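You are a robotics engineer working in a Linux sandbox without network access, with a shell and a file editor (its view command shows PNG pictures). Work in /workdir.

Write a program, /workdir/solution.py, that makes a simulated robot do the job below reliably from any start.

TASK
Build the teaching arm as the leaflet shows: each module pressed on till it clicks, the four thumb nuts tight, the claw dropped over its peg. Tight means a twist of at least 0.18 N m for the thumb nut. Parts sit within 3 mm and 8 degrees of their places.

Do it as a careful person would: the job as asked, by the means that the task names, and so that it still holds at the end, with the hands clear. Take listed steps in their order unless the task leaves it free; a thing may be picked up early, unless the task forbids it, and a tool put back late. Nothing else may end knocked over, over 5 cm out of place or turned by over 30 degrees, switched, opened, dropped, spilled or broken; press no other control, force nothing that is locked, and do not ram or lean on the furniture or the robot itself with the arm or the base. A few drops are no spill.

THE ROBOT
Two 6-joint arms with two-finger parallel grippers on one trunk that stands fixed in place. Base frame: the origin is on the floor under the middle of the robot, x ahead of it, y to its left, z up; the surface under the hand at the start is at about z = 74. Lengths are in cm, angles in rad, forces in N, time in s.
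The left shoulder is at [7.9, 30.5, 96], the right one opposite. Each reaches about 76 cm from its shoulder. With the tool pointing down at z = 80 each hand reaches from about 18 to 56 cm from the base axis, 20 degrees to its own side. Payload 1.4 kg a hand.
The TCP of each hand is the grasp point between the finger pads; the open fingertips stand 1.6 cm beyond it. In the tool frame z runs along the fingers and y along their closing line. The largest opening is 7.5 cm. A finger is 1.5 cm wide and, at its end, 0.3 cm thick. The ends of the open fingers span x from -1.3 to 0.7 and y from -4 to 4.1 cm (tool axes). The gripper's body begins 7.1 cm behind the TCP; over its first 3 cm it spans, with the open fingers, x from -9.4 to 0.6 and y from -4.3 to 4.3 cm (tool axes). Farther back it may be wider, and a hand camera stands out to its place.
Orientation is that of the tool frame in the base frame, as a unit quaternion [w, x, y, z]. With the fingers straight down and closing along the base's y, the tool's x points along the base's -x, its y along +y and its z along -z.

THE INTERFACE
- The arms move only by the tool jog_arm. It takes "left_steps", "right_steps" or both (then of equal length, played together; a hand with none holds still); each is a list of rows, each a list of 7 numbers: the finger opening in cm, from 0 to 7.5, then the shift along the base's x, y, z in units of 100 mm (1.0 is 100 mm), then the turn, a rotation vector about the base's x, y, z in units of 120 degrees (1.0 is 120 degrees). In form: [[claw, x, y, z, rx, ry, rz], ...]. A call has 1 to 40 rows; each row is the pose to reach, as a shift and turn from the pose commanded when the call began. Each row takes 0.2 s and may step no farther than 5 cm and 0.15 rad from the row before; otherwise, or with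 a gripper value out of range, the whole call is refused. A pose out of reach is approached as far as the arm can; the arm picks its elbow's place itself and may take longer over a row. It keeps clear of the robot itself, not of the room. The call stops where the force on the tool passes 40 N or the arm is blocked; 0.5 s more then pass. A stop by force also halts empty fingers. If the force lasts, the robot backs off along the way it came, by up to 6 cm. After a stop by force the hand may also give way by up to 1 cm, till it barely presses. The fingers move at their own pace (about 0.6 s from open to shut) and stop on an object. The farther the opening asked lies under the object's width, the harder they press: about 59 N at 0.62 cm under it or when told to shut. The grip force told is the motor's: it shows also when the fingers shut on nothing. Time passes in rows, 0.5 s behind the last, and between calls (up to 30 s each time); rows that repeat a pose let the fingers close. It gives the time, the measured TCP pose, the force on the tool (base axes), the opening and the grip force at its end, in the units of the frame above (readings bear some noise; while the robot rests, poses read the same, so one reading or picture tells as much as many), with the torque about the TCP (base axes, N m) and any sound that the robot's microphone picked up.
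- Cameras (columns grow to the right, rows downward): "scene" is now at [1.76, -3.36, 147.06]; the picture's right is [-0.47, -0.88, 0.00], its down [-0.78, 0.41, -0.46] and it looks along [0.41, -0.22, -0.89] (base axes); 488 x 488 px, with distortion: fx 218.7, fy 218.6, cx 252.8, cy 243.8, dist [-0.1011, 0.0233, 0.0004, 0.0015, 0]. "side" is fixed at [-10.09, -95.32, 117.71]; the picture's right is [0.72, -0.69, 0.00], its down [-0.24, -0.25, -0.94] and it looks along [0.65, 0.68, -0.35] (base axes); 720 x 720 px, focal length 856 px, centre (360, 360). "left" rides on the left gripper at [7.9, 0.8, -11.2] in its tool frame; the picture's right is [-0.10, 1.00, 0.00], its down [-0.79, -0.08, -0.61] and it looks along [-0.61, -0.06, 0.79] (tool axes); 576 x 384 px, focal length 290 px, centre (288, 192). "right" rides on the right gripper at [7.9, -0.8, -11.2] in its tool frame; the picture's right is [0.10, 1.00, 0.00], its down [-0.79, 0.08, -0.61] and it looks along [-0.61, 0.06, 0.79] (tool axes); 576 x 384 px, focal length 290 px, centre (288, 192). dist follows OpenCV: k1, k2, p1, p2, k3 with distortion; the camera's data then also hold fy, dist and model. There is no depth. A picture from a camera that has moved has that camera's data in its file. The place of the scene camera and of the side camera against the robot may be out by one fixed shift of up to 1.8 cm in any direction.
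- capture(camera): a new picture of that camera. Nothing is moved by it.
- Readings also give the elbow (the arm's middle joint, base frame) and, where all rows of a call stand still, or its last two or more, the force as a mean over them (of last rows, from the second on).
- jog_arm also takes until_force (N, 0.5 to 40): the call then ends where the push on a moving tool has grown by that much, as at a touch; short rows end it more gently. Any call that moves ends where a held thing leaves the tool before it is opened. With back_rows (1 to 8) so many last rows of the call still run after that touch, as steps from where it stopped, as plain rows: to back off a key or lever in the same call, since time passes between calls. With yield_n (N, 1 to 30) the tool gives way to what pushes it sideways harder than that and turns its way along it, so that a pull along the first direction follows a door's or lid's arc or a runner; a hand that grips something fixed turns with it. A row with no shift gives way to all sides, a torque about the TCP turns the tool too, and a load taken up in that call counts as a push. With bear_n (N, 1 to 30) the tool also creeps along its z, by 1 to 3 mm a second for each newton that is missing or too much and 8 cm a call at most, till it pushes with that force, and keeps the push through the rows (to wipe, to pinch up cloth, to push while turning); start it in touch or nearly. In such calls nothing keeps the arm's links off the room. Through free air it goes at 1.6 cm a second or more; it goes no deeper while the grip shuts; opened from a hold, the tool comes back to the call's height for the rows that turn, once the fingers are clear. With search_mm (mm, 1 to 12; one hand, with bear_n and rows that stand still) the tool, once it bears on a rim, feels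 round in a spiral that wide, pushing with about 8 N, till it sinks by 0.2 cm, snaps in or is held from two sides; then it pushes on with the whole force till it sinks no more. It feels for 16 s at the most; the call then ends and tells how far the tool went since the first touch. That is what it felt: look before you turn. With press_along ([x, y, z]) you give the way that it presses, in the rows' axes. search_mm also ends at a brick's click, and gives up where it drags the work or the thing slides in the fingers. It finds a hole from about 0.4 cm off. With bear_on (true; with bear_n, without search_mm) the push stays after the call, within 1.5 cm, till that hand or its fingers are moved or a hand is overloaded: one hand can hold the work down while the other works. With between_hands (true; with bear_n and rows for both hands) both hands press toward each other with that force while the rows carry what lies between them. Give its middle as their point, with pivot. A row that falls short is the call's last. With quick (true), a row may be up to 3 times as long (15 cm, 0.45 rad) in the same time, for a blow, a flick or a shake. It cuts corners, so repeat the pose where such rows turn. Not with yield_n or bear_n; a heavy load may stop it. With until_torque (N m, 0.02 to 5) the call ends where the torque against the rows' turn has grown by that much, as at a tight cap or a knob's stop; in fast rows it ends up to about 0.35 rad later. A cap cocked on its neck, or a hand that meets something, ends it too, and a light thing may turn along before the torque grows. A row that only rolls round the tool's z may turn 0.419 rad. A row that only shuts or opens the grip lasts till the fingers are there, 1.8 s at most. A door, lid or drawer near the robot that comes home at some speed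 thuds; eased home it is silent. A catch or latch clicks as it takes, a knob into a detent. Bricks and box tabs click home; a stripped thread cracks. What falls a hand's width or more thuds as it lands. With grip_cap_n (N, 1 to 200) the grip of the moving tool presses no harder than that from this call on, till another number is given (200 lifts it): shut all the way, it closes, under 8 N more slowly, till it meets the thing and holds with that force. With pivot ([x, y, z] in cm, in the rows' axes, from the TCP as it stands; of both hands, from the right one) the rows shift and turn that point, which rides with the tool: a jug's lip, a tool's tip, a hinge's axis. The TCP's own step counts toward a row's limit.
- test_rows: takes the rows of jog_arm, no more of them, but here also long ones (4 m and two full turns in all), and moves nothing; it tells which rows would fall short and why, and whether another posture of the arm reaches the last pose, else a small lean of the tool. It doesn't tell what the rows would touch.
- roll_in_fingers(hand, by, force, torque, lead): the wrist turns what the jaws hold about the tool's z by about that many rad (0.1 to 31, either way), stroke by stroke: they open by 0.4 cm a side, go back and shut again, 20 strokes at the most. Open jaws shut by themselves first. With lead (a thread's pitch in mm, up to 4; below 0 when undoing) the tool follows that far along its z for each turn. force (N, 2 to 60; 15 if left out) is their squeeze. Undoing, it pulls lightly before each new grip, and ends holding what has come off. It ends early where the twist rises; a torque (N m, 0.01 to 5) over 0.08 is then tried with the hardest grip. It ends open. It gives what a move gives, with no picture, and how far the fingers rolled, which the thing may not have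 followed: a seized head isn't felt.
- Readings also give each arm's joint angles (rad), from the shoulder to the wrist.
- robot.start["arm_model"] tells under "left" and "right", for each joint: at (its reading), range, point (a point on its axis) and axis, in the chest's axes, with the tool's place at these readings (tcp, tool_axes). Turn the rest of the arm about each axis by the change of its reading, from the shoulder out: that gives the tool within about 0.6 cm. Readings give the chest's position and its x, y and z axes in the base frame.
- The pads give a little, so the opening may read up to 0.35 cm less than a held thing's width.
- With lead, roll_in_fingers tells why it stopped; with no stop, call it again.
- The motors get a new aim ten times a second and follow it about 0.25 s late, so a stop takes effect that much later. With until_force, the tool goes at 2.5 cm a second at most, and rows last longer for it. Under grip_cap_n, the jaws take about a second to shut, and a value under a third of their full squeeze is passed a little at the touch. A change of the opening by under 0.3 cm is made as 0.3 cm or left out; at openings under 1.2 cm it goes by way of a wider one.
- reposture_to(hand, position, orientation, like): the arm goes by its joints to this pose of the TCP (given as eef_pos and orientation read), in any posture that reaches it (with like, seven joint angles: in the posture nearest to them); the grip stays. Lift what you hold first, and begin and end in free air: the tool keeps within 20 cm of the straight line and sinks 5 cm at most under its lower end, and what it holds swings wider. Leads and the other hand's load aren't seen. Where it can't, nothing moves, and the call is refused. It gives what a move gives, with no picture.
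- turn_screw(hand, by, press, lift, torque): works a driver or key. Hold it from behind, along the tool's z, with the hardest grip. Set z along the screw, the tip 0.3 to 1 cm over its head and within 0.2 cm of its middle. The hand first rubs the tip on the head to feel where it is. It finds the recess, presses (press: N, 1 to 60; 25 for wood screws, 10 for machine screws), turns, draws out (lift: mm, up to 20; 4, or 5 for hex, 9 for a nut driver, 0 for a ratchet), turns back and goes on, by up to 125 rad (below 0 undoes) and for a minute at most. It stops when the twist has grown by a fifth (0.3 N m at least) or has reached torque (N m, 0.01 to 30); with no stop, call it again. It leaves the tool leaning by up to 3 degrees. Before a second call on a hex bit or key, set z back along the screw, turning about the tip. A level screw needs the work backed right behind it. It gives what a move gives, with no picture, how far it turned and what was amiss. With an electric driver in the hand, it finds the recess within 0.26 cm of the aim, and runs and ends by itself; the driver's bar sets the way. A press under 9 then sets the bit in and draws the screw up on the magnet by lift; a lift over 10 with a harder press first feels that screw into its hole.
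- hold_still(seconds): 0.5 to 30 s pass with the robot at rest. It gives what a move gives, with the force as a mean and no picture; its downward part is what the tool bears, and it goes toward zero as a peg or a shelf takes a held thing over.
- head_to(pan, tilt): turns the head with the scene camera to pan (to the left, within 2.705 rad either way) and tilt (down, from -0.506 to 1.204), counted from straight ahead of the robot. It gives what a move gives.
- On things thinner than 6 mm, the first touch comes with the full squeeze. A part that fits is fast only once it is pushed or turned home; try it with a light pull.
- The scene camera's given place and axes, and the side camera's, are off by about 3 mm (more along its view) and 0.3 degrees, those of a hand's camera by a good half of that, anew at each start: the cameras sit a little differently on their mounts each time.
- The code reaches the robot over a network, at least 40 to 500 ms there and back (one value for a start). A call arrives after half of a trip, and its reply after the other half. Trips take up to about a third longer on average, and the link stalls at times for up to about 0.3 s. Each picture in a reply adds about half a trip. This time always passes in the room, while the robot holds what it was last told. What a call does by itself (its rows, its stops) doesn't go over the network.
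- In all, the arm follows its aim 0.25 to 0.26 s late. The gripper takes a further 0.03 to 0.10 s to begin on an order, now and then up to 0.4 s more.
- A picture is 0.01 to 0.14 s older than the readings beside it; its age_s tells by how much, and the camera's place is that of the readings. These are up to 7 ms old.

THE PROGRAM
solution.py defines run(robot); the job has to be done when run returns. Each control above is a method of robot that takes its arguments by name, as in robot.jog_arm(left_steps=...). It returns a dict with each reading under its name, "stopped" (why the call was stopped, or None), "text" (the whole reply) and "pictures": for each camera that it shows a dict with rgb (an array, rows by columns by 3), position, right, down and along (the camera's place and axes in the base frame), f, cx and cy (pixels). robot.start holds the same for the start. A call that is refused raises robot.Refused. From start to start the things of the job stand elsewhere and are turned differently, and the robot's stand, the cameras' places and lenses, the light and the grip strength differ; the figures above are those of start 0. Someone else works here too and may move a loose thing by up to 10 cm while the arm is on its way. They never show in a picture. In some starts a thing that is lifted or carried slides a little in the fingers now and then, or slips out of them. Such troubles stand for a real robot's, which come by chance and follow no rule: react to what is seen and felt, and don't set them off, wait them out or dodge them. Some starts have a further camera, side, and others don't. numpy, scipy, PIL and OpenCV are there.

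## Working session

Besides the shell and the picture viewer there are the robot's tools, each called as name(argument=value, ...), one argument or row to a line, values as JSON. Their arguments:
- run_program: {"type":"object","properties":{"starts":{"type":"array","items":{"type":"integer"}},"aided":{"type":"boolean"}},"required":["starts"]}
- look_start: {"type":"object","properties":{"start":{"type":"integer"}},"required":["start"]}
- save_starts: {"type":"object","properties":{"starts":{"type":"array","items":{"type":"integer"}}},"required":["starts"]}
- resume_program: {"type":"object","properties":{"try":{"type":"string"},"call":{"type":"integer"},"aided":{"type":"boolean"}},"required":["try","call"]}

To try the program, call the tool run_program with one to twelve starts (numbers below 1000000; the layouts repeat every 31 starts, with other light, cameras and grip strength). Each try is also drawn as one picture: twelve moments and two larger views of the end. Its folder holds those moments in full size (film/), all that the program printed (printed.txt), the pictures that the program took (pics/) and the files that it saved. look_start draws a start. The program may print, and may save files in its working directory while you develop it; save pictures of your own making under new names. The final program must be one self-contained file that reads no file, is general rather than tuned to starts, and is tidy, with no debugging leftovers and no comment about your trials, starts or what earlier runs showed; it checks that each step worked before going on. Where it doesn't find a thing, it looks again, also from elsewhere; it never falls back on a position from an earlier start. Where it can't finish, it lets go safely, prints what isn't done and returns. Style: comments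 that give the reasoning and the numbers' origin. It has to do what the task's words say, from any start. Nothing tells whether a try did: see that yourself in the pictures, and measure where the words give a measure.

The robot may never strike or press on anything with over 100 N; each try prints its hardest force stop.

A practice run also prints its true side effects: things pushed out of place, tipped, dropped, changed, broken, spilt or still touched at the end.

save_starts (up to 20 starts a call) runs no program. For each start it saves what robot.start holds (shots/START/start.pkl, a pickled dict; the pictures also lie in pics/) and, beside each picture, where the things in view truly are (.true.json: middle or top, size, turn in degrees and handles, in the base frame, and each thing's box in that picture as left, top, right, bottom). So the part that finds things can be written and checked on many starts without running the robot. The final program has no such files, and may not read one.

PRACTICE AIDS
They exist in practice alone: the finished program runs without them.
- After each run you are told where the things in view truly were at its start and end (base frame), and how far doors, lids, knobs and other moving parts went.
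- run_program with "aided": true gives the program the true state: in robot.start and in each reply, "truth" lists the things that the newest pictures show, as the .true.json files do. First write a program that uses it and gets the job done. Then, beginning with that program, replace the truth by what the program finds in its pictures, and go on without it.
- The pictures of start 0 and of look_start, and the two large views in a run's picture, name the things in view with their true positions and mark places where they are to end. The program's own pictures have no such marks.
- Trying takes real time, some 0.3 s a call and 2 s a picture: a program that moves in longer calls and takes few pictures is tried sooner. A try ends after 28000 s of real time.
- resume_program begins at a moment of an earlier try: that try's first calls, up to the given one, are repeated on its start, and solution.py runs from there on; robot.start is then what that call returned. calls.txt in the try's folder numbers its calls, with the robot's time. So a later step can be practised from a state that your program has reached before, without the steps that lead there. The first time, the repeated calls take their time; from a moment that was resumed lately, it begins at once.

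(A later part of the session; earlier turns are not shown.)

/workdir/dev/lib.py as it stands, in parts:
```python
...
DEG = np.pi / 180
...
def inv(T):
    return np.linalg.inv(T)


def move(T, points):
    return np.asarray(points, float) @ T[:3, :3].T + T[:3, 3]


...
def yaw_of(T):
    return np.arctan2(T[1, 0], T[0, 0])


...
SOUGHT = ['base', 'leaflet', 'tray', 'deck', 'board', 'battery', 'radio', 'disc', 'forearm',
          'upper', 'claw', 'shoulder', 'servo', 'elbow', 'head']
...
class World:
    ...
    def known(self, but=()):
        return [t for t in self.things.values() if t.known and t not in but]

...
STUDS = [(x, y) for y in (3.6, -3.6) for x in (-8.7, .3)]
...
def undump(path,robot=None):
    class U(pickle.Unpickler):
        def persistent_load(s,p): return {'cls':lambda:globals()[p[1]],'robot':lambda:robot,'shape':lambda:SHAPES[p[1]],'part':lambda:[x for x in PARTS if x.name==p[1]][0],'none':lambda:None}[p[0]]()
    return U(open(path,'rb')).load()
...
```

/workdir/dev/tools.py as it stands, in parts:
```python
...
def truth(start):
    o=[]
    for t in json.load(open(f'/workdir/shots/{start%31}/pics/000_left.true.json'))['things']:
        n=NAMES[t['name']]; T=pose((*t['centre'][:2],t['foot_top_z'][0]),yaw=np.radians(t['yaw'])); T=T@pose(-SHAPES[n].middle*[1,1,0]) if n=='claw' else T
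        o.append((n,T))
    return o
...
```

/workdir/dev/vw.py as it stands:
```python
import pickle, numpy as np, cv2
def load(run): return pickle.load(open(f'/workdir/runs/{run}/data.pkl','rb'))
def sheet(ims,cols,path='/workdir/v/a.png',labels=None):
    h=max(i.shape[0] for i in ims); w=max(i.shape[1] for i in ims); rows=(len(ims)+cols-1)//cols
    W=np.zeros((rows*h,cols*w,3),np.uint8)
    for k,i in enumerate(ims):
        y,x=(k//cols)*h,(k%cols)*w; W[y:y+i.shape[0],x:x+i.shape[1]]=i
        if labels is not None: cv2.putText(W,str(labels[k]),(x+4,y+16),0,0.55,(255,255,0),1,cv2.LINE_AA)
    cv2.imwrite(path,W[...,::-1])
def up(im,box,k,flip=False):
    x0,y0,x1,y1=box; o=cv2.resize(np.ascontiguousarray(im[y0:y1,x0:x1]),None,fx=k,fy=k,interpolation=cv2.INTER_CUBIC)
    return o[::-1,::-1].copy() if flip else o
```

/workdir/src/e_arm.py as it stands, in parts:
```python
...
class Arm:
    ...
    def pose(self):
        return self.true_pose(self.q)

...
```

```bash
cd /workdir; cat src/g_plan.py; cd dev; cat mk.py rec.py m_common.py m_e1.py m_e4.py
```

```text
# ---------------------------------------------------------------- keeping clear

def finger_points():
    sections = np.array(FINGER_SECTIONS)[::-1]
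    points = []
    for z in (1.65, 1.1, .5, -.2, -1, -1.9, -2.9, -4, -5, -6, -7.1):
        x0, x1, thickness = (np.interp(z, sections[:, 0], sections[:, k]) for k in (1, 2, 3))
        count = int(np.ceil((x1 - x0) / (.7 - .12 * z))) + 1
        points += [(x, y, z) for x in np.linspace(x0, x1, count) for y in (0, thickness)]
    return np.array(points)


FINGER_POINTS = finger_points()
# Balls (x, y, z, radius) around the gripper's body, the wrist, the camera and its strut.
HAND_BALLS = np.array([(x, y, -8.8, 1.8) for x in (-7.8, -4.4, -1.) for y in (-2.8, 0, 2.8)]
                      + [(-4.4, 0, z, 3.8) for z in (-11.5, -15, -19)]
                      + [(x, 0, -13., 1.2) for x in (1, 3.5, 6)] + [(8.8, 0, -12.5, 2.9)])
PLATFORM = Shape([box(ANY, (-12, 15.5), 90., (82, 92))])       # what the arms are bolted to


def clearance(world, arm, qs, opening, ignore=(), load=None):
    """The free space around the arm at each set of joint angles, less a margin for errors.

    load is a carried thing's (shape, pose in the tool frame).
    """
    qs = np.atleast_2d(qs)
    local = np.vstack([(FINGER_POINTS + [0, opening / 2, 0]) * [1, side, 1] for side in SIDES]
                      + [HAND_BALLS[:, :3]])
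    radii = np.r_[np.zeros(2 * len(FINGER_POINTS)), HAND_BALLS[:, 3]]
    radii = radii + .04 * np.linalg.norm(local - [0, 0, 1.], axis=1)
    if load:
        skin = move(load[1], load[0].skin()[0][::4])
        local, radii = np.vstack([local, skin]), np.r_[radii, np.full(len(skin), .1)]
    points = move_each(arm.true_pose(qs) @ arm.tool.local, local)
    joints = arm.skeleton(arm.bent(qs))[1]
    links = np.array([[1, 0, 0], [.5, .5, 0], [.25, .75, 0], [0, 1, 0], [0, 0, 1]]) @ joints[:, 2:]
    points, radii = np.concatenate([points, links], 1), np.r_[radii, np.full(5, 6.)]
    free = points[..., 2] - TABLE_Z
    obstacles = [(t.shape, t.pose) for t in world.known(ignore) if t is not arm.held]
    for shape, T in obstacles + [(PLATFORM, np.eye(4))]:
        inside = (points - T[:3, 3]) @ T[:3, :3]
        near = np.maximum(shape.low - inside, inside - shape.high).max(-1) < radii + 4
        if near.any():
            free[near] = np.minimum(free[near], shape.distance(inside[near]))
    return np.minimum((free - radii).min(1), 4)


def lifted(arm, q, level):
    """Joint angles with the tool raised to this level, drawn in where the reach needs it."""
    T = arm.true_pose(q)
    inward = unit((arm.foot - T[:3, 3]) * [1, 1, 0])
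    shifts = np.outer(np.arange(0, 25, 1.5), inward) + UP * max(0, level - T[2, 3])
    options = arm.joints_for(pose(shifts) @ T @ arm.tool.local)
    return options[np.argmax(arm.room(options) > min(.08, arm.room(q) - .01))]


def travel(world, arm, goal, opening=None):
    """Moves to joint angles by the lowest of a few routes that keeps well clear of everything."""
    opening = arm.opening if opening is None else opening
    load = arm.held and (arm.held.shape, arm.held.local)
    heights = arm.true_pose([arm.q, goal])[:, 2, 3]
    routes = [[arm.q, goal]] + [[arm.q, lifted(arm, arm.q, level), lifted(arm, goal, level), goal]
                                for level in heights.min() + np.array([3, 6, 9, 13, 17, 22, 28])]
    best = None
    for route in routes:
        if not np.isfinite(route).all():
            continue
        path = np.array([route[0]] + [q for a, b in zip(route, route[1:])
                                      for q in arm.between(a, b, 1.2)])
        width = max(opening, arm.gap) if load is None else arm.gap
        free = clearance(world, arm, path, width, load=load)
        hops = np.linalg.norm(np.diff(arm.true_pose(path)[:, :3, 3], axis=0), axis=1)
        run = np.r_[0, np.cumsum(hops)]
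        # The ends may be tight, but the way has to open out from them.
        wanted = np.minimum(2.5, np.minimum(free[0] + .15 * run, free[-1] + .15 * (run[-1] - run)))
        shortfall = (wanted - free).max()
        if best is None or shortfall < best[0] - .1:
            best = shortfall, path, free
        if shortfall < .3:
            break
    shortfall, path, free = best
    if free.min() < min(0, free[0], free[-1]) - .1:
        raise Setback('there is no clear way')
    # The arm trails its aim and cuts corners, so it goes slowly where there is little room.
    rows, k = [], 0
    while k < len(path) - 1:
        k = min(k + int(np.clip(free[max(0, k - 3):k + 5].min(), 1, 3.5)), len(path) - 1)
        rows.append(path[k])
    reply = arm.jog(rows + rows[-1:], opening)
    if reply['stopped']:
        raise Setback('the arm was stopped on its way: ' + reply['stopped'])
    # At rest in free air the command lies within a few millimetres of the reading.
    reading = arm.forward(arm.q)
    limit = spread6(.4, .4, 1.5, 1.5)
    lag = np.clip(step_between(reading, arm.forward(arm.aim)), -limit, limit)
    arm.aim = arm.inverse(nudged(reading, lag))
    arm.drag = np.clip(4 * (goal - path[max(0, len(path) - 5)]), -arm.STICTION, arm.STICTION)
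    arm.offset = arm.aim - arm.q - arm.drag


# ---------------------------------------------------------------- choosing grips

PAD = np.array([-.4, 0, .9])        # the middle of a fingertip's pad, in the tool frame
STUDS = [(x, y) for y in (3.6, -3.6) for x in (-8.7, .3)]


class Part:
    """How a part goes on: onto what, where, how deep it slides in, and how it can be gripped.

    A hold is (closing direction in degrees or None if round, x, y, width, least height of the
    fingertips, best height of the pad).
    """

    def __init__(self, name, host, place, depth, holds):
        self.name, self.host, self.seat, self.depth, self.holds = name, host, pose(place), depth, holds


PARTS = [
    Part('board', 'base', (6.79, 3.02, 1.4), .5, [(0, 0, 0, 5.6, .6, 0), (90, 0, 0, 4., .6, 0)]),
    Part('battery', 'base', (6.79, -3.79, 1.4), .5, [(0, 0, 0, 5.6, .7, 0), (90, 0, 0, 3., .7, 0)]),
    Part('servo', 'base', (-4.21, 0, 1.4), .5, [(0, 0, 0, 4., .9, 2.2), (90, 0, 0, 2., .9, 2.2)]),
    Part('radio', 'board', (1.39, 0, 1.7), .65, [(0, 0, 0, 1.4, .3, 0), (90, 0, 0, 2.4, .3, 0)]),
    *[Part(f'spacer {n + 1}', 'base', (x, y, 1.4), 5., [(None, 0, 0, 1.4, 1., 2.6)])
      for n, (x, y) in enumerate(STUDS)],
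    Part('deck', 'base', (-4.2, 0, 5.2), 1.45, [(90, 0, 0, 5.2, -.6, .3)]
         + [(0, x, y, 2.2, -.6, .3) for x in (-4.5, 4.5) for y in (-3.8, 3.8)]),
    *[Part(f'nut {n + 1}', 'base', (x, y, 5.8), .6, [(None, 0, 0, 2.6, .2, 0)])
      for n, (x, y) in enumerate(STUDS)],
    Part('disc', 'servo', (0, 0, 4.42), .85, [(None, 0, 0, 5.2, .2, 0)]),
    Part('shoulder', 'disc', (0, 0, 1.3), .9, [(0, 0, 0, 4.2, .5, 1.8), (90, 0, 0, 2.85, .5, 2.1)]),
    Part('upper', 'shoulder', (0, 0, 3.4), .9, [(0, 0, 0, 3., .4, 1.4), (90, 0, 0, 3., .5, 2.5)]),
    Part('elbow', 'upper', (0, 0, 5.8), .9, [(0, 0, 0, 3.2, .4, 1.5), (90, 0, 0, 2.45, .4, 1.7)]),
    Part('forearm', 'elbow', (0, 0, 2.7), .9, [(90, .3, 0, 2.4, .25, 0), (0, 0, 0, 1.36, 1.85, 0)]),
    Part('head', 'forearm', (0, 0, 1.75), .9, [(90, 0, 0, 2.6, .3, 1.3), (0, .24, 0, 2.7, .4, 1.6)]),
    Part('claw', 'forearm', (7.5, 0, .45), .9, [(90, -.2, 0, 3.35, .3, 0), (0, 0, 0, 3., 1.35, 0)]),
]


class Grip:
    """One way to hold a part: the tool's pose in the part's frame, and the hold that it uses."""

    def __init__(self, hold, heading, tilt):
        self.closing, x, y, self.width, floor, best = hold
        self.heading, self.tilt = heading, tilt
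        R = tool_axes(heading, tilt)
        tips = (np.array([[-.9, 0, 1.65], [.4, 0, 1.65]]) - PAD) @ R[2]
        self.centre = np.array([x, y, max(best, floor - tips.min())])
        self.pose = pose(self.centre - R @ PAD, R)


def grips_of(part):
    for hold in part.holds:
        headings = (np.arange(0, 360, 15) if hold[0] is None else hold[0] + np.array([90, 270]))
        for heading, tilt in itertools.product(headings, range(-20, 61, 5)):
            yield Grip(hold, heading * DEG, tilt * DEG)


def strain(arm, poses, rise):
    """How awkward it is to go straight up by rise from these tool poses; inf if impossible."""
    qs = np.array([arm.joints_for(raised(poses, height)) for height in (-.5, rise)])
    room = arm.room(qs).min(0)
    cost = (np.maximum(.3 - room, 0) * 6) ** 2 + .3 * np.nan_to_num(qs[0, :, 4:] ** 2).sum(1)
    return np.where(room > .05, cost, np.inf)


def elbow_room(world, arm, thing, T, grip, rise, spares):
    """The widest of these extra openings with which the hand has room, and how much it has."""
    qs = arm.joints_for(np.array([raised(T, h) for h in (0, .3 * rise, .6 * rise, rise)]))
    for spare in spares:
        opening = min(grip.width + spare, WIDEST)
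        free = clearance(world, arm, qs, opening, ignore=[thing]).min()
        if free > .05:
            break
    return opening, free


def plan_move(world, part, source, target, rise, arms=None):
    """The easiest arm and grip for taking a part from one pose to another: a Plan, or None."""
    thing, grips = world[part.name], list(grips_of(part))
    poses = np.array([grip.pose for grip in grips])
    tilts = np.array([grip.tilt for grip in grips])
    # A part that is round all over may arrive turned any way.
    spins = about(2, np.arange(0, 360, 15) * DEG) if thing.kind in ('nut', 'spacer') else [np.eye(3)]
    options = []
    for arm in arms or world.arms:
        cost = strain(arm, source @ poses, 4.5) + 2.5 * (tilts - 10 * DEG) ** 2
        cost += [.5 * (grip.width != part.holds[0][3]) for grip in grips]
        for spin in spins:
            total = cost + strain(arm, target @ pose(R=spin) @ poses, rise)
            options += [(c, arm, g, pose(R=spin)) for c, g in zip(total, grips) if np.isfinite(c)]
    best, checked = None, {}
    for cost, arm, grip, spin in sorted(options, key=lambda option: option[0])[:400]:
        if best and cost > best.cost:
            break
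        if (arm, grip) not in checked:
            checked[arm, grip] = elbow_room(world, arm, thing, source @ grip.pose, grip, 4.5,
                                            (2.4, 1.6, 1.1))
        opening, free = checked[arm, grip]
        if free < 0:
            continue
        release, free_there = elbow_room(world, arm, thing, target @ spin @ grip.pose, grip, rise,
                                         (1.4, .9))
        cost += .6 * (2.4 + grip.width - opening) + 3 * max(0, .2 - min(free, free_there))
        if free_there > 0 and (not best or cost < best.cost):
            best = Plan(cost, arm, grip, spin, opening, release)
    return best


Plan = collections.namedtuple('Plan', 'cost arm grip spin opening release')
# builds solution.py for practice: library + recorder + a main file
import sys,glob
parts=[open(f).read() for f in sorted(glob.glob('/workdir/src/[a-z]_*.py'))]
lib=''.join(parts)+'\n'+open('/workdir/dev/rec.py').read()
open('/workdir/dev/lib.py','w').write(lib)
if len(sys.argv)>1:
    open('/workdir/solution.py','w').write(lib+'\n'+'\n'.join(open(f).read() for f in sys.argv[1:]))
import pickle, time, sys, traceback, io, os
class Recorder:
    """logs every call and reply (pictures by number)"""
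    def __init__(s,robot,n=0):
        s.r=robot; s.start=robot.start; s.Refused=robot.Refused; s.n=n; s.f=open('calls.pkl','wb'); s.clock=robot.start.get('clock',0)
        pickle.dump(dict(robot.start),s.f); s.truth=robot.start.get('truth')
    def __getattr__(s,name):
        if name.startswith('__'): raise AttributeError(name)
        fn=getattr(s.r,name)
        def call(**kw):
            t=time.time(); r=fn(**kw); s.n+=1; s.clock=r.get('clock',s.clock); s.truth=r.get('truth',s.truth)
            d=dict(r)
            if 'pictures' in d: d['pictures']={k:{a:(b if a!='rgb' else cv2.imencode('.png',b,[cv2.IMWRITE_PNG_COMPRESSION,1])[1]) for a,b in v.items()} for k,v in d['pictures'].items()}
            pickle.dump((s.n,name,kw,d,time.time()-t),s.f); s.f.flush(); return r
        return call
class _P(pickle.Pickler):
    def persistent_id(s,o):
        if isinstance(o,type) and globals().get(o.__name__) is o: return ('cls',o.__name__)
        if type(o).__name__ in('Recorder','Replay'): return ('robot',)
        if isinstance(o,Shape):
            for k,v in SHAPES.items():
                if v is o: return ('shape',k)
        if isinstance(o,Part): return ('part',o.name)
        if isinstance(o,(Edges,View,Evidence)): return ('none',)
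def dump(o,path):
    with open(path,'wb') as f: _P(f).dump(o)
def undump(path,robot=None):
    class U(pickle.Unpickler):
        def persistent_load(s,p): return {'cls':lambda:globals()[p[1]],'robot':lambda:robot,'shape':lambda:SHAPES[p[1]],'part':lambda:[x for x in PARTS if x.name==p[1]][0],'none':lambda:None}[p[0]]()
    return U(open(path,'rb')).load()
ROBOT=None; _LOG=None
np.set_printoptions(precision=2,suppress=True,linewidth=220)
def log(*a):
    if a==("",): return
    global _LOG
    if _LOG is None: _LOG=open('log.txt','w')
    print(f'[{ROBOT.n} {ROBOT.clock:.0f}s]',*a,file=_LOG,flush=True)
def fmt(step): return '(%.2f %.2f %.2f|%.1f %.1f %.1f)'%(*step[:3],*(np.asarray(step[3:])/DEG))
def snap(world,arm,view):
    """overlay picture for debugging"""
    os.makedirs('ov',exist_ok=True); k=2
    im=cv2.resize(view.rgb.astype('u1'),None,fx=k,fy=k,interpolation=cv2.INTER_CUBIC); Ci=inv(arm.camera.pose)
    for t,e in world.edges.items():
        for p,h in zip((view.project(move(Ci@t.pose,e.points))+.5)*k-.5,e.hit):
            if abs(p).max()<5000: cv2.circle(im,tuple(np.round(p*8).astype(int)),7,(0,255,0) if h>.5 else (255,0,0),-1,cv2.LINE_AA,3)
    cv2.imwrite(f'ov/{ROBOT.n}.jpg',im[::-1,::-1,::-1],[cv2.IMWRITE_JPEG_QUALITY,92])
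def guarded(fn):
    def run(robot):
        global ROBOT; ROBOT=Recorder(robot); t=time.time()
        try: fn(ROBOT)
        except BaseException as e:
            log(traceback.format_exc()); print('EXC',repr(e)[:100])
        log('real',round(time.time()-t),'cpu',round(time.process_time()))
    return run
PARK={'right':((30,-42,99),-20,5),'left':((30,42,99),20,5)}
def parked(a):
    p,h,t=PARK[a.side]; return a.inverse(pose(p,tool_axes(h*DEG,t*DEG)))
def survey0(world):
    def go(a,q):
        r=a.jog(a.between(a.aim,q,4)+[q])
    for a in world.arms: go(a,parked(a))
    shots=[]
    for a in world.arms:
        for p,h,t in(((33,-50,97),-15,0),((42,-52,97),-10,20),((42,-30,97),0,20),((34,-26,97),0,0),((34,-5,97),15,0),((42,-8,95),10,20)) if a.side=='right' else (((33,42,97),10,0),((42,38,97),0,20),((42,15,97),-10,20),((34,18,97),-5,0),((33,-2,97),-20,5)):
            go(a,a.inverse(pose(p,tool_axes(h*DEG,t*DEG)))); shots.append((a,a.capture()))
        go(a,parked(a))
    world.survey(shots)
    log(world.supports)
def look(world,arm):
    v=arm.capture(); s=world.study(arm,v); snap(world,arm,v)
    log('look',' '.join(f'{t.name}:{x:.2f}' for t,x in s.items())); return s
def pick(world,part,plan):
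    arm,grip,thing=plan.arm,plan.grip,world[part.name]; K=world.kalman
    travel(world,arm,arm.joints_for(raised(thing.pose@grip.pose,4.5)),plan.opening)
    look(world,arm); log('hover err',fmt(step_between(arm.tool.pose,thing.pose@grip.pose)))
    arm.steer(raised(thing.pose@grip.pose,2.2)); look(world,arm); log('err',fmt(step_between(arm.tool.pose,thing.pose@grip.pose)))
    arm.steer(thing.pose@grip.pose,.8); log('err',fmt(step_between(arm.tool.pose,thing.pose@grip.pose)),arm.force)
    r=arm.grip(0.); log('gap',arm.gap,r[arm.side+'_finger_force'],said(r),arm.force)
    if thing.name=='deck': world['stand'].attach(None)
    thing.attach(arm.tool); arm.held=thing
    before=thing.local
    # closing centres and squares the part
    axes=thing.local[:3,:3]@about(2,grip.heading)
    K.loosen(thing,[.05,.4,.03,2*DEG,.7*DEG,(6 if grip.closing is not None else 2 if thing.kind=='disc' else 0)*DEG],axes)
    T,sl=thing.within(arm.tool); c=T[:3,:3]@grip.centre
    rows=[(sl[:3]-cross_matrix(c)@sl[3:])[1]]; res=[-(T[:3,3]+c)[1]]; sp=[.04]
    for v in [UP]+([about(2,grip.heading)[:,0]] if grip.closing is not None else []):
        w=T[:3,:3]@v; rows.append((-cross_matrix(w)@sl[3:])[1]); res.append(-w[1]); sp.append(.4*DEG)
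    K.observe(np.array(rows),np.array(res),sp)
    log('in hand',fmt(step_between(before,thing.local))); before=thing.local
    look(world,arm); log('seen',fmt(step_between(before,thing.local))); before=thing.local
    arm.steer(raised(arm.tool.pose,4.5),1.5); K.loosen(thing,[.02,.01,.02,.1*DEG,.4*DEG,.1*DEG])
    look(world,arm); log('lifted',fmt(step_between(before,thing.local)),'gap',arm.gap,'sd',fmt(K.spread(thing.within(arm.camera)[1])))
def misfit_of(world,part,plan):
    T,sl=world[part.name].within(world[part.host]); return step_between(part.seat@plan.spin,T),world.kalman.spread(sl)
def goal(world,part,plan,h,off=(0,0,0)):
    return raised(world[part.host].pose@pose(off)@part.seat@plan.spin,h)@inv(world[part.name].local)
def report(world,part,plan,tag):
    e,sd=misfit_of(world,part,plan); log(tag,fmt(e),'sd',fmt(sd),'F',plan.arm.force)
def said(r): return ' / '.join(l for l in r['text'].split('\n') if not l.startswith(('clock','left_','right_','chest','head pan','left joints','right joints')))[:300]
def place(world,part,plan):
    arm,thing=plan.arm,world[part.name]; K=world.kalman; host=world[part.host]
    G=lambda h: goal(world,part,plan,h)
    travel(world,arm,arm.joints_for(G(part.depth+2.7)))
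    look(world,arm); report(world,part,plan,'hover')
    arm.approach(G(part.depth+.8),True); look(world,arm); report(world,part,plan,'first'); f0=arm.force[2]
    r=arm.go_on(G(part.depth-.25),.2)
    def shove(d,n):
        T=arm.forward(arm.aim); return arm.jog(arm.inverse(np.array([pose(d*min(k+1,n)/n)@T for k in range(n+1)])))
    for k in range(12):
        K.loosen(arm.tool,[.07,.07,.07,.2*DEG,.2*DEG,.2*DEG]);K.loosen(thing,[.005,.005,.005,.1*DEG,.3*DEG,.1*DEG]); look(world,arm); report(world,part,plan,' try %d'%k)
        e=misfit_of(world,part,plan)[0]; push=arm.force[2]-1.3
        if e[2]<part.depth-.1: break
        if push<2: shove(-UP*.15,1); continue
        over=e[2]-part.depth
        ray=unit(thing.pose[:3,3]-arm.camera.pose[:3,3]); d=-(host.pose[:3,:3]@e[:3]+np.clip(over,-.06,.06)*ray/-ray[2])*[1,1,0]
        d=d+unit(d)*.2+UP*np.clip((push-4)/30,-.1,.2); log('   slide',d)
        shove(d,int(np.linalg.norm(d)/.07)+1)
    else: log('FAILED'); raise SystemExit
    log('ENTERED',k)
    arm.unsettle(0)
    rest=G(0.1); click=thing.kind not in('spacer','deck','claw','nut')
    r=arm.go_on(rest,.4); report(world,part,plan,'down'); log(said(r)); base=arm.aim.copy(); down=arm.line([raised(rest,-1)])[0]-arm.line([rest])[0]
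    if click:
        for d in (.4,.6,.8,1.,1.2,1.4,1.6,1.8):
            r=arm.jog([base+d*down]*2); report(world,part,plan,'press %.2f'%d); log(said(r))
            if 'click' in r['text'] or arm.force[2]>30 or r['stopped']: break
        r=arm.jog([base+.05*down]*2); report(world,part,plan,'eased')
    K.loosen(arm.tool,[.1,.1,.1,.3*DEG,.3*DEG,.3*DEG]);K.loosen(thing,[.02,.01,.02,.3*DEG,1*DEG,.3*DEG]); look(world,arm); report(world,part,plan,'pressed seen')
    r=arm.grip(plan.release); log(said(r))
    thing.attach(host); arm.held=None; K.loosen(thing,spread6(.05,.1,1,1)); arm.unsettle(0)
    arm.creep(raised(arm.tool.pose,3.)); look(world,arm); report(world,part,plan,'released')
def do(world,parts):
    last=None
    for part in parts:
        plan=plan_move(world,part,world[part.name].pose,world[part.host].pose@part.seat,part.depth+2.7)
        log('=====',part.name,plan.arm.side,plan.grip.heading/DEG,plan.grip.tilt/DEG,plan.opening,plan.release)
        for a in world.arms:
            if a is not plan.arm and abs(a.q-parked(a)).max()>.1: travel(world,a,parked(a))
        pick(world,part,plan); dump((world,part,plan),f'h{ROBOT.n}.pkl'); place(world,part,plan); dump(world,f'w{ROBOT.n}.pkl')
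@guarded
def run(robot):
    world=World(robot); survey0(world); dump(world,f'w{robot.n}.pkl')
    do(world,PARTS[:9]+PARTS[13:])
@guarded
def run(robot):
    world=undump('/workdir/runs/014_start14/w266.pkl',robot); K=world.kalman
    for a in world.arms: a.drag=np.zeros(6); a.offset=np.zeros(6)
    part=[p for p in PARTS if p.name=='nut 3'][0]; thing=world[part.name]; host=world['base']
    plan=plan_move(world,part,thing.pose,host.pose@part.seat,3.); arm=plan.arm
    log('=====',part.name,arm.side,plan.grip.heading/DEG,plan.grip.tilt/DEG,plan.opening,plan.release)
    pick(world,part,plan); G=lambda h: goal(world,part,plan,h); W=arm.gap
    travel(world,arm,arm.joints_for(G(3.))); look(world,arm); report(world,part,plan,'hover')
    for k in range(4):
        arm.steer(G(1.2),.6); look(world,arm); report(world,part,plan,'first')
        arm.steer(G(.2),.2,free=False); K.loosen(arm.tool,[.07,.07,.07,.2*DEG,.2*DEG,.2*DEG]); look(world,arm); report(world,part,plan,'try')
        e=misfit_of(world,part,plan)[0]
        if e[2]<.5 or np.hypot(*e[:2])<.05: break
    dump((world,part,plan),f'n{robot.n}.pkl')
    T0=arm.tool.pose; c=(host.pose@part.seat)[:3,3]
    def at(a,dz=0): return pose(c+UP*dz,yaw=a*DEG)@pose(-c)@T0
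    def state(tag,r): log(tag,said(r),r['stopped'],'gap',arm.gap,r[arm.side+'_finger_force'],'F',arm.force,'tq',arm.torque,'lag',(arm.aim-arm.q)/DEG)
    rows=arm.rows_for([at(a,-.15) for a in np.linspace(0,-60,9)[1:]]); state('first turn',arm.jog(rows,W-.2))
    K.loosen(arm.tool,[.07,.07,.07,.2*DEG,.2*DEG,.2*DEG]); look(world,arm); report(world,part,plan,'turned')
    thing.attach(host); arm.held=None; z0=misfit_of(world,part,plan)[0][2]; zs=z0; T0=raised(T0,z0-e[2])
    for k in range(22):
        rows=arm.rows_for([at(a,zs-z0) for a in [-60,*np.linspace(-60,60,16)[1:],60]]); r=arm.jog(rows,W+1.2)
        K.loosen(thing,spread6(.02,.1,1,0)); look(world,arm); report(world,part,plan,'stroke %d'%k); zs=misfit_of(world,part,plan)[0][2]
        rows=arm.rows_for([at(a,zs-z0) for a in [60,60,*np.linspace(60,-60,16)[1:]]]); r=arm.jog(rows,W-.12,until_torque=.15); state('   turn',r)
        if r['stopped']: break
    dump((world,part,plan,T0,c,W,zs-z0),f't{robot.n}.pkl')
```

```bash
cd /workdir/runs/015_start14; ls; head -3 calls.txt | cut -c1-200; tail -5 calls.txt | cut -c1-200; cat printed.txt | cut -c1-300 | tail; tail -3 log.txt | cut -c1-600; cd /workdir/dev; cat tools.py ovs.py brief.py; nproc; free -g | head -2
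```

```text
calls.pkl
calls.txt
film
film.png
log.txt
n19.pkl
ov
pics
printed.txt
solution.py
t81.pkl
1 1.4 s jog_arm
2 3.4 s jog_arm
3 4.8 s jog_arm
343 567.7 s capture
344 573.5 s jog_arm
345 577.8 s jog_arm
346 577.8 s capture
347 580.5 s jog_arm
[80 578s] stroke 19 (0.03 -0.05 0.06|0.3 -0.8 -59.7) sd (0.03 0.04 0.06|1.1 1.2 0.2) F [ 0.2 -1.  -2.2]
[81 580s]    turn stopped in row 6 (left hand): the torque grew by the amount asked; the commanded pose is now the measured one stopped in row 6 (left hand): the torque grew by the amount asked; the commanded pose is now the measured one gap 2.44 16.4 F [ 3.3 -1.7  0.5] tq [ 0.02  0.01 -0.17] lag [0. 0. 0. 0. 0. 0.]
[81 580s] real 556 cpu 13
import sys,pickle,json,time,glob,os; sys.path.insert(0,'/workdir/dev')
os.environ.setdefault('OPENBLAS_NUM_THREADS','1')
from lib import *
from vw import sheet,up
np.set_printoptions(precision=2,suppress=True,linewidth=200)
NAMES={'arm base':'base','battery pack':'battery','spacer':'spacer','deck plate':'deck','claw':'claw','control board':'board','radio module':'radio','base servo':'servo','thumb nut':'nut','turret disc':'disc','large joint servo':'shoulder'}
def calls(run):
    f=open(f'/workdir/runs/{run}/calls.pkl','rb'); st=pickle.load(f); L=[]
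    while True:
        try: L.append(pickle.load(f))
        except (EOFError,pickle.UnpicklingError): return st,L
def pic(c):
    (k,p),=c[3]['pictures'].items(); p=dict(p); p['rgb']=cv2.imdecode(p['rgb'],1); return k,p
def truth(start):
    o=[]
    for t in json.load(open(f'/workdir/shots/{start%31}/pics/000_left.true.json'))['things']:
        n=NAMES[t['name']]; T=pose((*t['centre'][:2],t['foot_top_z'][0]),yaw=np.radians(t['yaw'])); T=T@pose(-SHAPES[n].middle*[1,1,0]) if n=='claw' else T
        o.append((n,T))
    return o
def draw(view,cam,edges,k=2,box=None,extra=(),flip=False):
    im=cv2.resize(view.rgb.astype('u1'),None,fx=k,fy=k,interpolation=cv2.INTER_CUBIC); Ci=inv(cam)
    def dots(uv,cols):
        for p,c in zip((uv+.5)*k-.5,cols):
            if abs(p).max()<5000: cv2.circle(im,tuple(np.round(p*8).astype(int)),8,c,-1,cv2.LINE_AA,3)
    for t,e in edges.items(): dots(view.project(move(Ci@t.pose,e.points)),[(0,255,0) if h>.5 else (255,0,0) for h in e.hit])
    for sh,T in extra:
        T=Ci@T; P=move(T,sh.outline(-T[:3,3]@T[:3,:3],.25)[0]); P=P[P[:,2]>2]; dots(view.project(P),[(255,255,0)]*len(P))
    if box: im=im[box[1]*k:box[3]*k,box[0]*k:box[2]*k]
    return im[::-1,::-1].copy() if flip else im
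import sys,cv2,numpy as np
from vw import sheet
# usage: ovs.py cols w h scale run:call ...   crop about the TCP in the (flipped, 2x) overlays
cols,w,h,k=int(sys.argv[1]),int(sys.argv[2]),int(sys.argv[3]),float(sys.argv[4]); ims=[];lab=[]; run=None
for a in sys.argv[5:]:
    if ':' in a: run,a=a.split(':')
    im=cv2.imread(f'/workdir/runs/{run}/ov/{a}.jpg')[...,::-1]; cy=min(430,768-h//2) if h<768 else 384
    ims.append(cv2.resize(im[max(0,cy-h//2):cy+h//2,576-w//2:576+w//2],None,fx=k,fy=k,interpolation=cv2.INTER_AREA)); lab.append(run[-7:]+':'+a)
sheet(ims,cols,labels=lab)
import sys,re
run=sys.argv[1]; want=sys.argv[2:] 
out=''; on=False
for l in open(f'/workdir/runs/{run}/log.txt'):
    m=re.match(r'\[(\d+) (\d+)s\] +(.*)',l)
    if not m: continue
    t=m[3]
    if t.startswith('====='): on=not want or any(w in t for w in want); out+=f'\n{m[1]} '+t[6:]+': ' if on else ''
    if t.startswith('real'): out+='\n'+t
    if not on: continue
    g=re.match(r'(try \d+|press [\d.]+|released|first|down) \(([^|]*)\|([^)]*)\).*F \[(.*)\]',t)
    if g: out+=f"{g[1][0]}({g[2].replace('0.','.')} F{float(g[4].split()[2]):.0f}) " if g[1][0]!='p' else f"p{float(g[4].split()[2]):.0f} "
    elif 'sound' in t or 'click' in t or 'stop' in t: out+='<'+t[:60]+'> '
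print(out)
2
               total        used        free      shared  buff/cache   available
Mem:               3           0           3           0           0           3
```

```bash
cd /workdir/dev; python ovs.py 3 260 220 1.4 015_start14:15 015_start14:23 015_start14:50 015_start14:74 015_start14:77 015_start14:80
```

```text
(no output)
```

View /workdir/v/a.png

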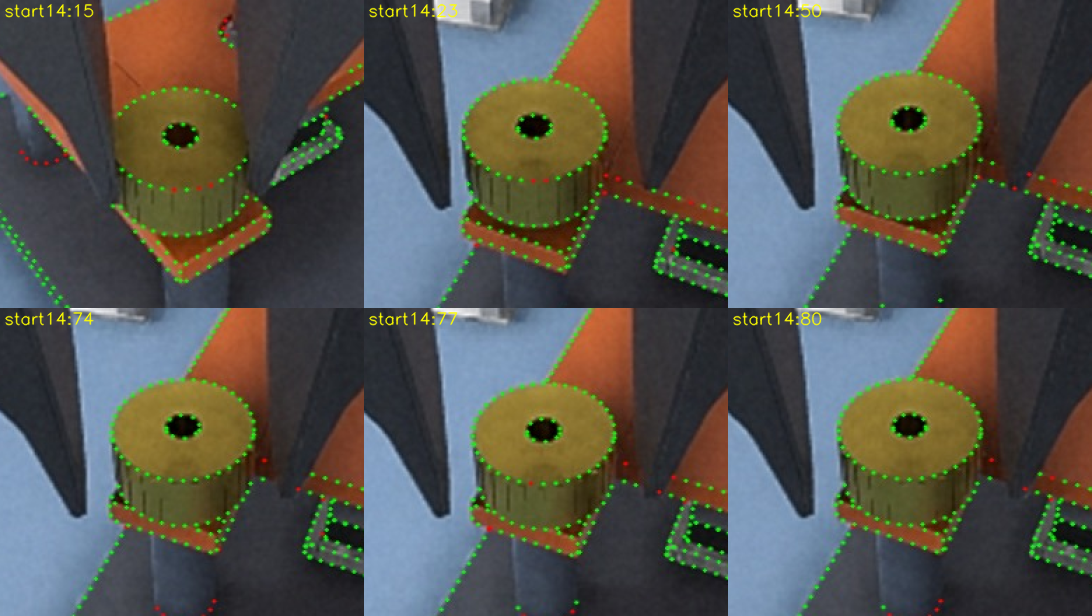

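```bash
cd /workdir/dev; cat t_plan.py t_survey.py; python mk.py; cat > lay.py <<'E'
from tools import *
rows=[]
for s in range(31):
    try: tr=dict(truth(s))
    except Exception as e: print(s,'ERR',e); continue
    B=tr['base']; a=move(B,[-4.2,0,0]); st=[move(B,[x,y,0]) for x,y in STUDS]
    r=lambda p,y:np.hypot(p[0]-6,p[1]-y)
    print(s,B[:2,3].round(0),round(yaw_of(B)/DEG),'axis R %.0f L %.0f'%(r(a,-30),r(a,30)),'studs',[int(min(r(p,-30),r(p,30))) for p in st])
P={}
for f in glob.glob('sv*.pkl'):
    w=undump(f); B=w['base'].pose
    for t in w.known():
        if t.name in SOUGHT: P.setdefault(t.name,[]).append(np.r_[t.pose[:2,3],t.pose[:2,3]-B[:2,3],move(inv(B),t.pose[:3,3])[:2]])
for k,v in P.items(): v=np.array(v); print(k,len(v),v.min(0).round(0),v.max(0).round(0))
print(w.arms[0].limits/DEG)
E
python lay.py
```

```text
from tools import *
print(' '.join(f'{p.name[:6]+p.name[-1]:>11}' for p in PARTS))
for s in map(int,sys.argv[1:]):
    W,_=pickle.load(open(f'sv{s}.pkl','rb')); t0=time.time(); o=[]
    for p in PARTS:
        t=W[p.name]; tgt=W[p.host].pose@p.seat; pl=plan_move(W,p,t.pose,tgt,p.depth+2.5)
        o.append('%11s'%('-' if not pl else '%s%d/%d/%.1f'%(pl.arm.side[0],pl.grip.heading/DEG,round(pl.grip.tilt/DEG),pl.cost)))
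        if p.name=='deck': W['stand'].attach(None)
        t.restart(W[p.host],p.seat,np.zeros(6))
    print(' '.join(o),s,round(time.time()-t0))
from tools import *
for s in map(int,sys.argv[1:]):
    st,L=calls(f'008_start{s}')
    R=NS(dict(start=st))
    t0=time.time(); W=World(R); A={a.side:a for a in W.arms}; shots=[]
    for c in L:
        if c[1]=='capture':
            h,p=pic(c); v=View(p,A[h].table_tint); shots.append((A[h],v))
    W.survey(shots); print('start',s,'time',round(time.time()-t0,1),[np.degrees(a.errors[:10]).round(1) for a in W.arms])
    tr=truth(s)
    for n in SOUGHT:
        t=W[n]; e=[step_between(T,t.pose) for m,T in tr if m==n]
        print(f'  {n:9}',t.known,t.pose[:2,3],round(yaw_of(t.pose)/DEG),(e[0][:2],round(e[0][5]/DEG,1)) if e else '',sorted([round(float(f[0]),2) for f in getattr(t,'finds',[])])[::-1][:5],W.supports.get(n))
    pickle.dump((W,shots),open(f"/workdir/dev/sv{s}.pkl","wb")); ims=[]
    for a,v in [shots[i] for i in(1,2,7,8)]:
        a.recall(v); W.study(a,v); ims.append(draw(v,a.camera.pose,W.edges,1,(0,0,576,300),[(W['leaflet'].shape,W['leaflet'].pose)]))
    sheet(ims,2)
0 [ 48. -26.] -97 axis R 43 L 67 studs [48, 45, 41, 38]
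1 [ 52. -13.] -80 axis R 50 L 59 studs [54, 52, 47, 45]
2 [55.  5.] -88 axis R 63 L 53 studs [54, 58, 48, 52]
3 [51. -6.] -93 axis R 53 L 56 studs [56, 54, 50, 47]
4 [54. -4.] -87 axis R 57 L 57 studs [57, 58, 51, 51]
5 [54. -6.] -89 axis R 56 L 58 studs [58, 56, 52, 50]
6 [53. -0.] -100 axis R 58 L 54 studs [56, 58, 49, 52]
7 [48. -6.] -98 axis R 51 L 54 studs [55, 51, 48, 45]
8 [49.  6.] -92 axis R 59 L 47 studs [49, 52, 42, 45]
9 [51. -7.] -108 axis R 54 L 57 studs [59, 53, 52, 47]
10 [50. -4.] -89 axis R 54 L 54 studs [54, 54, 48, 48]
11 [ 49. -28.] -85 axis R 43 L 68 studs [46, 46, 39, 39]
12 [49. -8.] -89 axis R 50 L 55 studs [55, 51, 49, 45]
13 [52.  4.] -90 axis R 59 L 51 studs [52, 56, 45, 49]
14 [50.  4.] -84 axis R 58 L 49 studs [49, 54, 43, 48]
15 [51. -1.] -88 axis R 56 L 52 studs [53, 56, 46, 50]
16 [59. -0.] -90 axis R 63 L 59 studs [60, 63, 53, 57]
17 [56. -3.] -87 axis R 59 L 57 studs [57, 59, 51, 53]
18 [50. -0.] -85 axis R 55 L 51 studs [51, 55, 45, 49]
19 [50.  0.] -93 axis R 56 L 51 studs [52, 56, 45, 50]
20 [52. -5.] -82 axis R 54 L 55 studs [54, 55, 48, 48]
21 [52. -2.] -104 axis R 57 L 54 studs [56, 55, 49, 50]
22 [49.  3.] -86 axis R 57 L 48 studs [48, 53, 42, 47]
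23 [58. -4.] -92 axis R 60 L 60 studs [61, 61, 55, 54]
24 [48. -3.] -90 axis R 53 L 51 studs [52, 53, 45, 47]
25 [53. -6.] -93 axis R 55 L 57 studs [57, 56, 51, 49]
26 [52. -6.] -84 axis R 53 L 56 studs [55, 55, 50, 48]
27 [51.  4.] -88 axis R 59 L 50 studs [51, 54, 44, 48]
28 [54. -6.] -74 axis R 55 L 56 studs [55, 57, 50, 50]
29 [49. -6.] -91 axis R 51 L 53 studs [53, 52, 47, 45]
30 [55. -0.] -102 axis R 60 L 56 studs [58, 59, 51, 54]Traceback (most recent call last):
  File "/workdir/dev/lay.py", line 11, in <module>
    w=undump(f); B=w['base'].pose
                   ~^^^^^^^^
TypeError: tuple indices must be integers or slices, not str
```

```bash
cd /workdir/dev; cat > lay.py <<'E'
from tools import *
P={}
for f in glob.glob('sv*.pkl'):
    w,_=pickle.load(open(f,'rb')); B=w['base'].pose
    if f=='sv11.pkl': continue
    for t in w.known():
        if t.name in SOUGHT: P.setdefault(t.name,[]).append(np.r_[t.pose[:2,3],t.pose[:2,3]-B[:2,3],move(inv(B),t.pose[:3,3])[:2]])
for k,v in P.items(): v=np.array(v); print(k,len(v),v.min(0).round(0),v.max(0).round(0))
print(w.arms[0].limits/DEG)
for s in (0,11):
    print(s,[(n,T[:2,3].round(0).tolist()) for n,T in truth(s) if n not in('nut',)])
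E
python lay.py
```

```text
base 11 [ 49. -13.   0.   0.  -0.  -0.] [56.  5.  0.  0.  0.  0.]
leaflet 11 [ 66. -20.  13.  -9.  -9.  13.] [74.  3. 22.  5. 10. 22.]
tray 11 [ 42.  21.  -8.  33. -36. -15.] [ 51.  39.   0.  36. -30.   2.]
deck 11 [ 58.  10.   6.  19. -27.   3.] [ 73.  26.  21.  24. -19.  24.]
board 11 [ 34. -37. -18. -30.  16. -18.] [ 49. -12.  -2. -17.  31.   4.]
battery 11 [ 32. -32. -22. -22.   8. -22.] [44. -4. -7. -7. 21. -1.]
radio 11 [ 33. -47. -21. -39.  24. -21.] [ 55. -21.   4. -24.  38.   9.]
disc 11 [ 41. -30. -13. -21.   7. -13.] [60. -3.  8. -7. 20.  9.]
forearm 11 [ 61. -26.   7. -17.  -0.   7.] [68. -7. 17. -6. 18. 18.]
upper 11 [ 50. -50.  -5. -41.  32.  -5.] [ 59. -35.   7. -32.  41.  16.]
claw 11 [ 59. -44.   6. -34.  20.   6.] [ 75. -26.  26. -25.  34.  30.]
shoulder 11 [ 52. -39.  -1. -32.  22.  -2.] [ 58. -26.   7. -24.  32.  15.]
servo 11 [ 38.   8. -16.   8. -19. -16.] [61. 17.  9. 21. -8. 12.]
elbow 11 [ 53.  19.   3.  25. -38.   3.] [ 73.  41.  23.  38. -25.  20.]
head 11 [ 59.  27.   5.  30. -45.   5.] [ 77.  38.  25.  43. -28.  23.]
[[-148.  -88.    2.  -88.  -88. -118.]
 [ 173.  118.  175.   88.   88.  118.]]
0 [('base', [48.0, -26.0]), ('battery', [45.0, -45.0]), ('spacer', [45.0, 14.0]), ('spacer', [46.0, 10.0]), ('spacer', [47.0, 5.0]), ('spacer', [47.0, -0.0]), ('deck', [62.0, -2.0]), ('claw', [63.0, -54.0]), ('board', [40.0, -56.0]), ('radio', [50.0, -68.0]), ('servo', [37.0, -22.0]), ('disc', [61.0, -34.0])]
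11 [('base', [49.0, -28.0]), ('battery', [44.0, -47.0]), ('spacer', [45.0, 17.0]), ('spacer', [47.0, 12.0]), ('spacer', [49.0, 8.0]), ('spacer', [51.0, 3.0]), ('deck', [61.0, -1.0]), ('claw', [62.0, -59.0]), ('board', [34.0, -53.0]), ('radio', [58.0, -53.0]), ('servo', [34.0, -21.0]), ('disc', [54.0, -44.0])]
```

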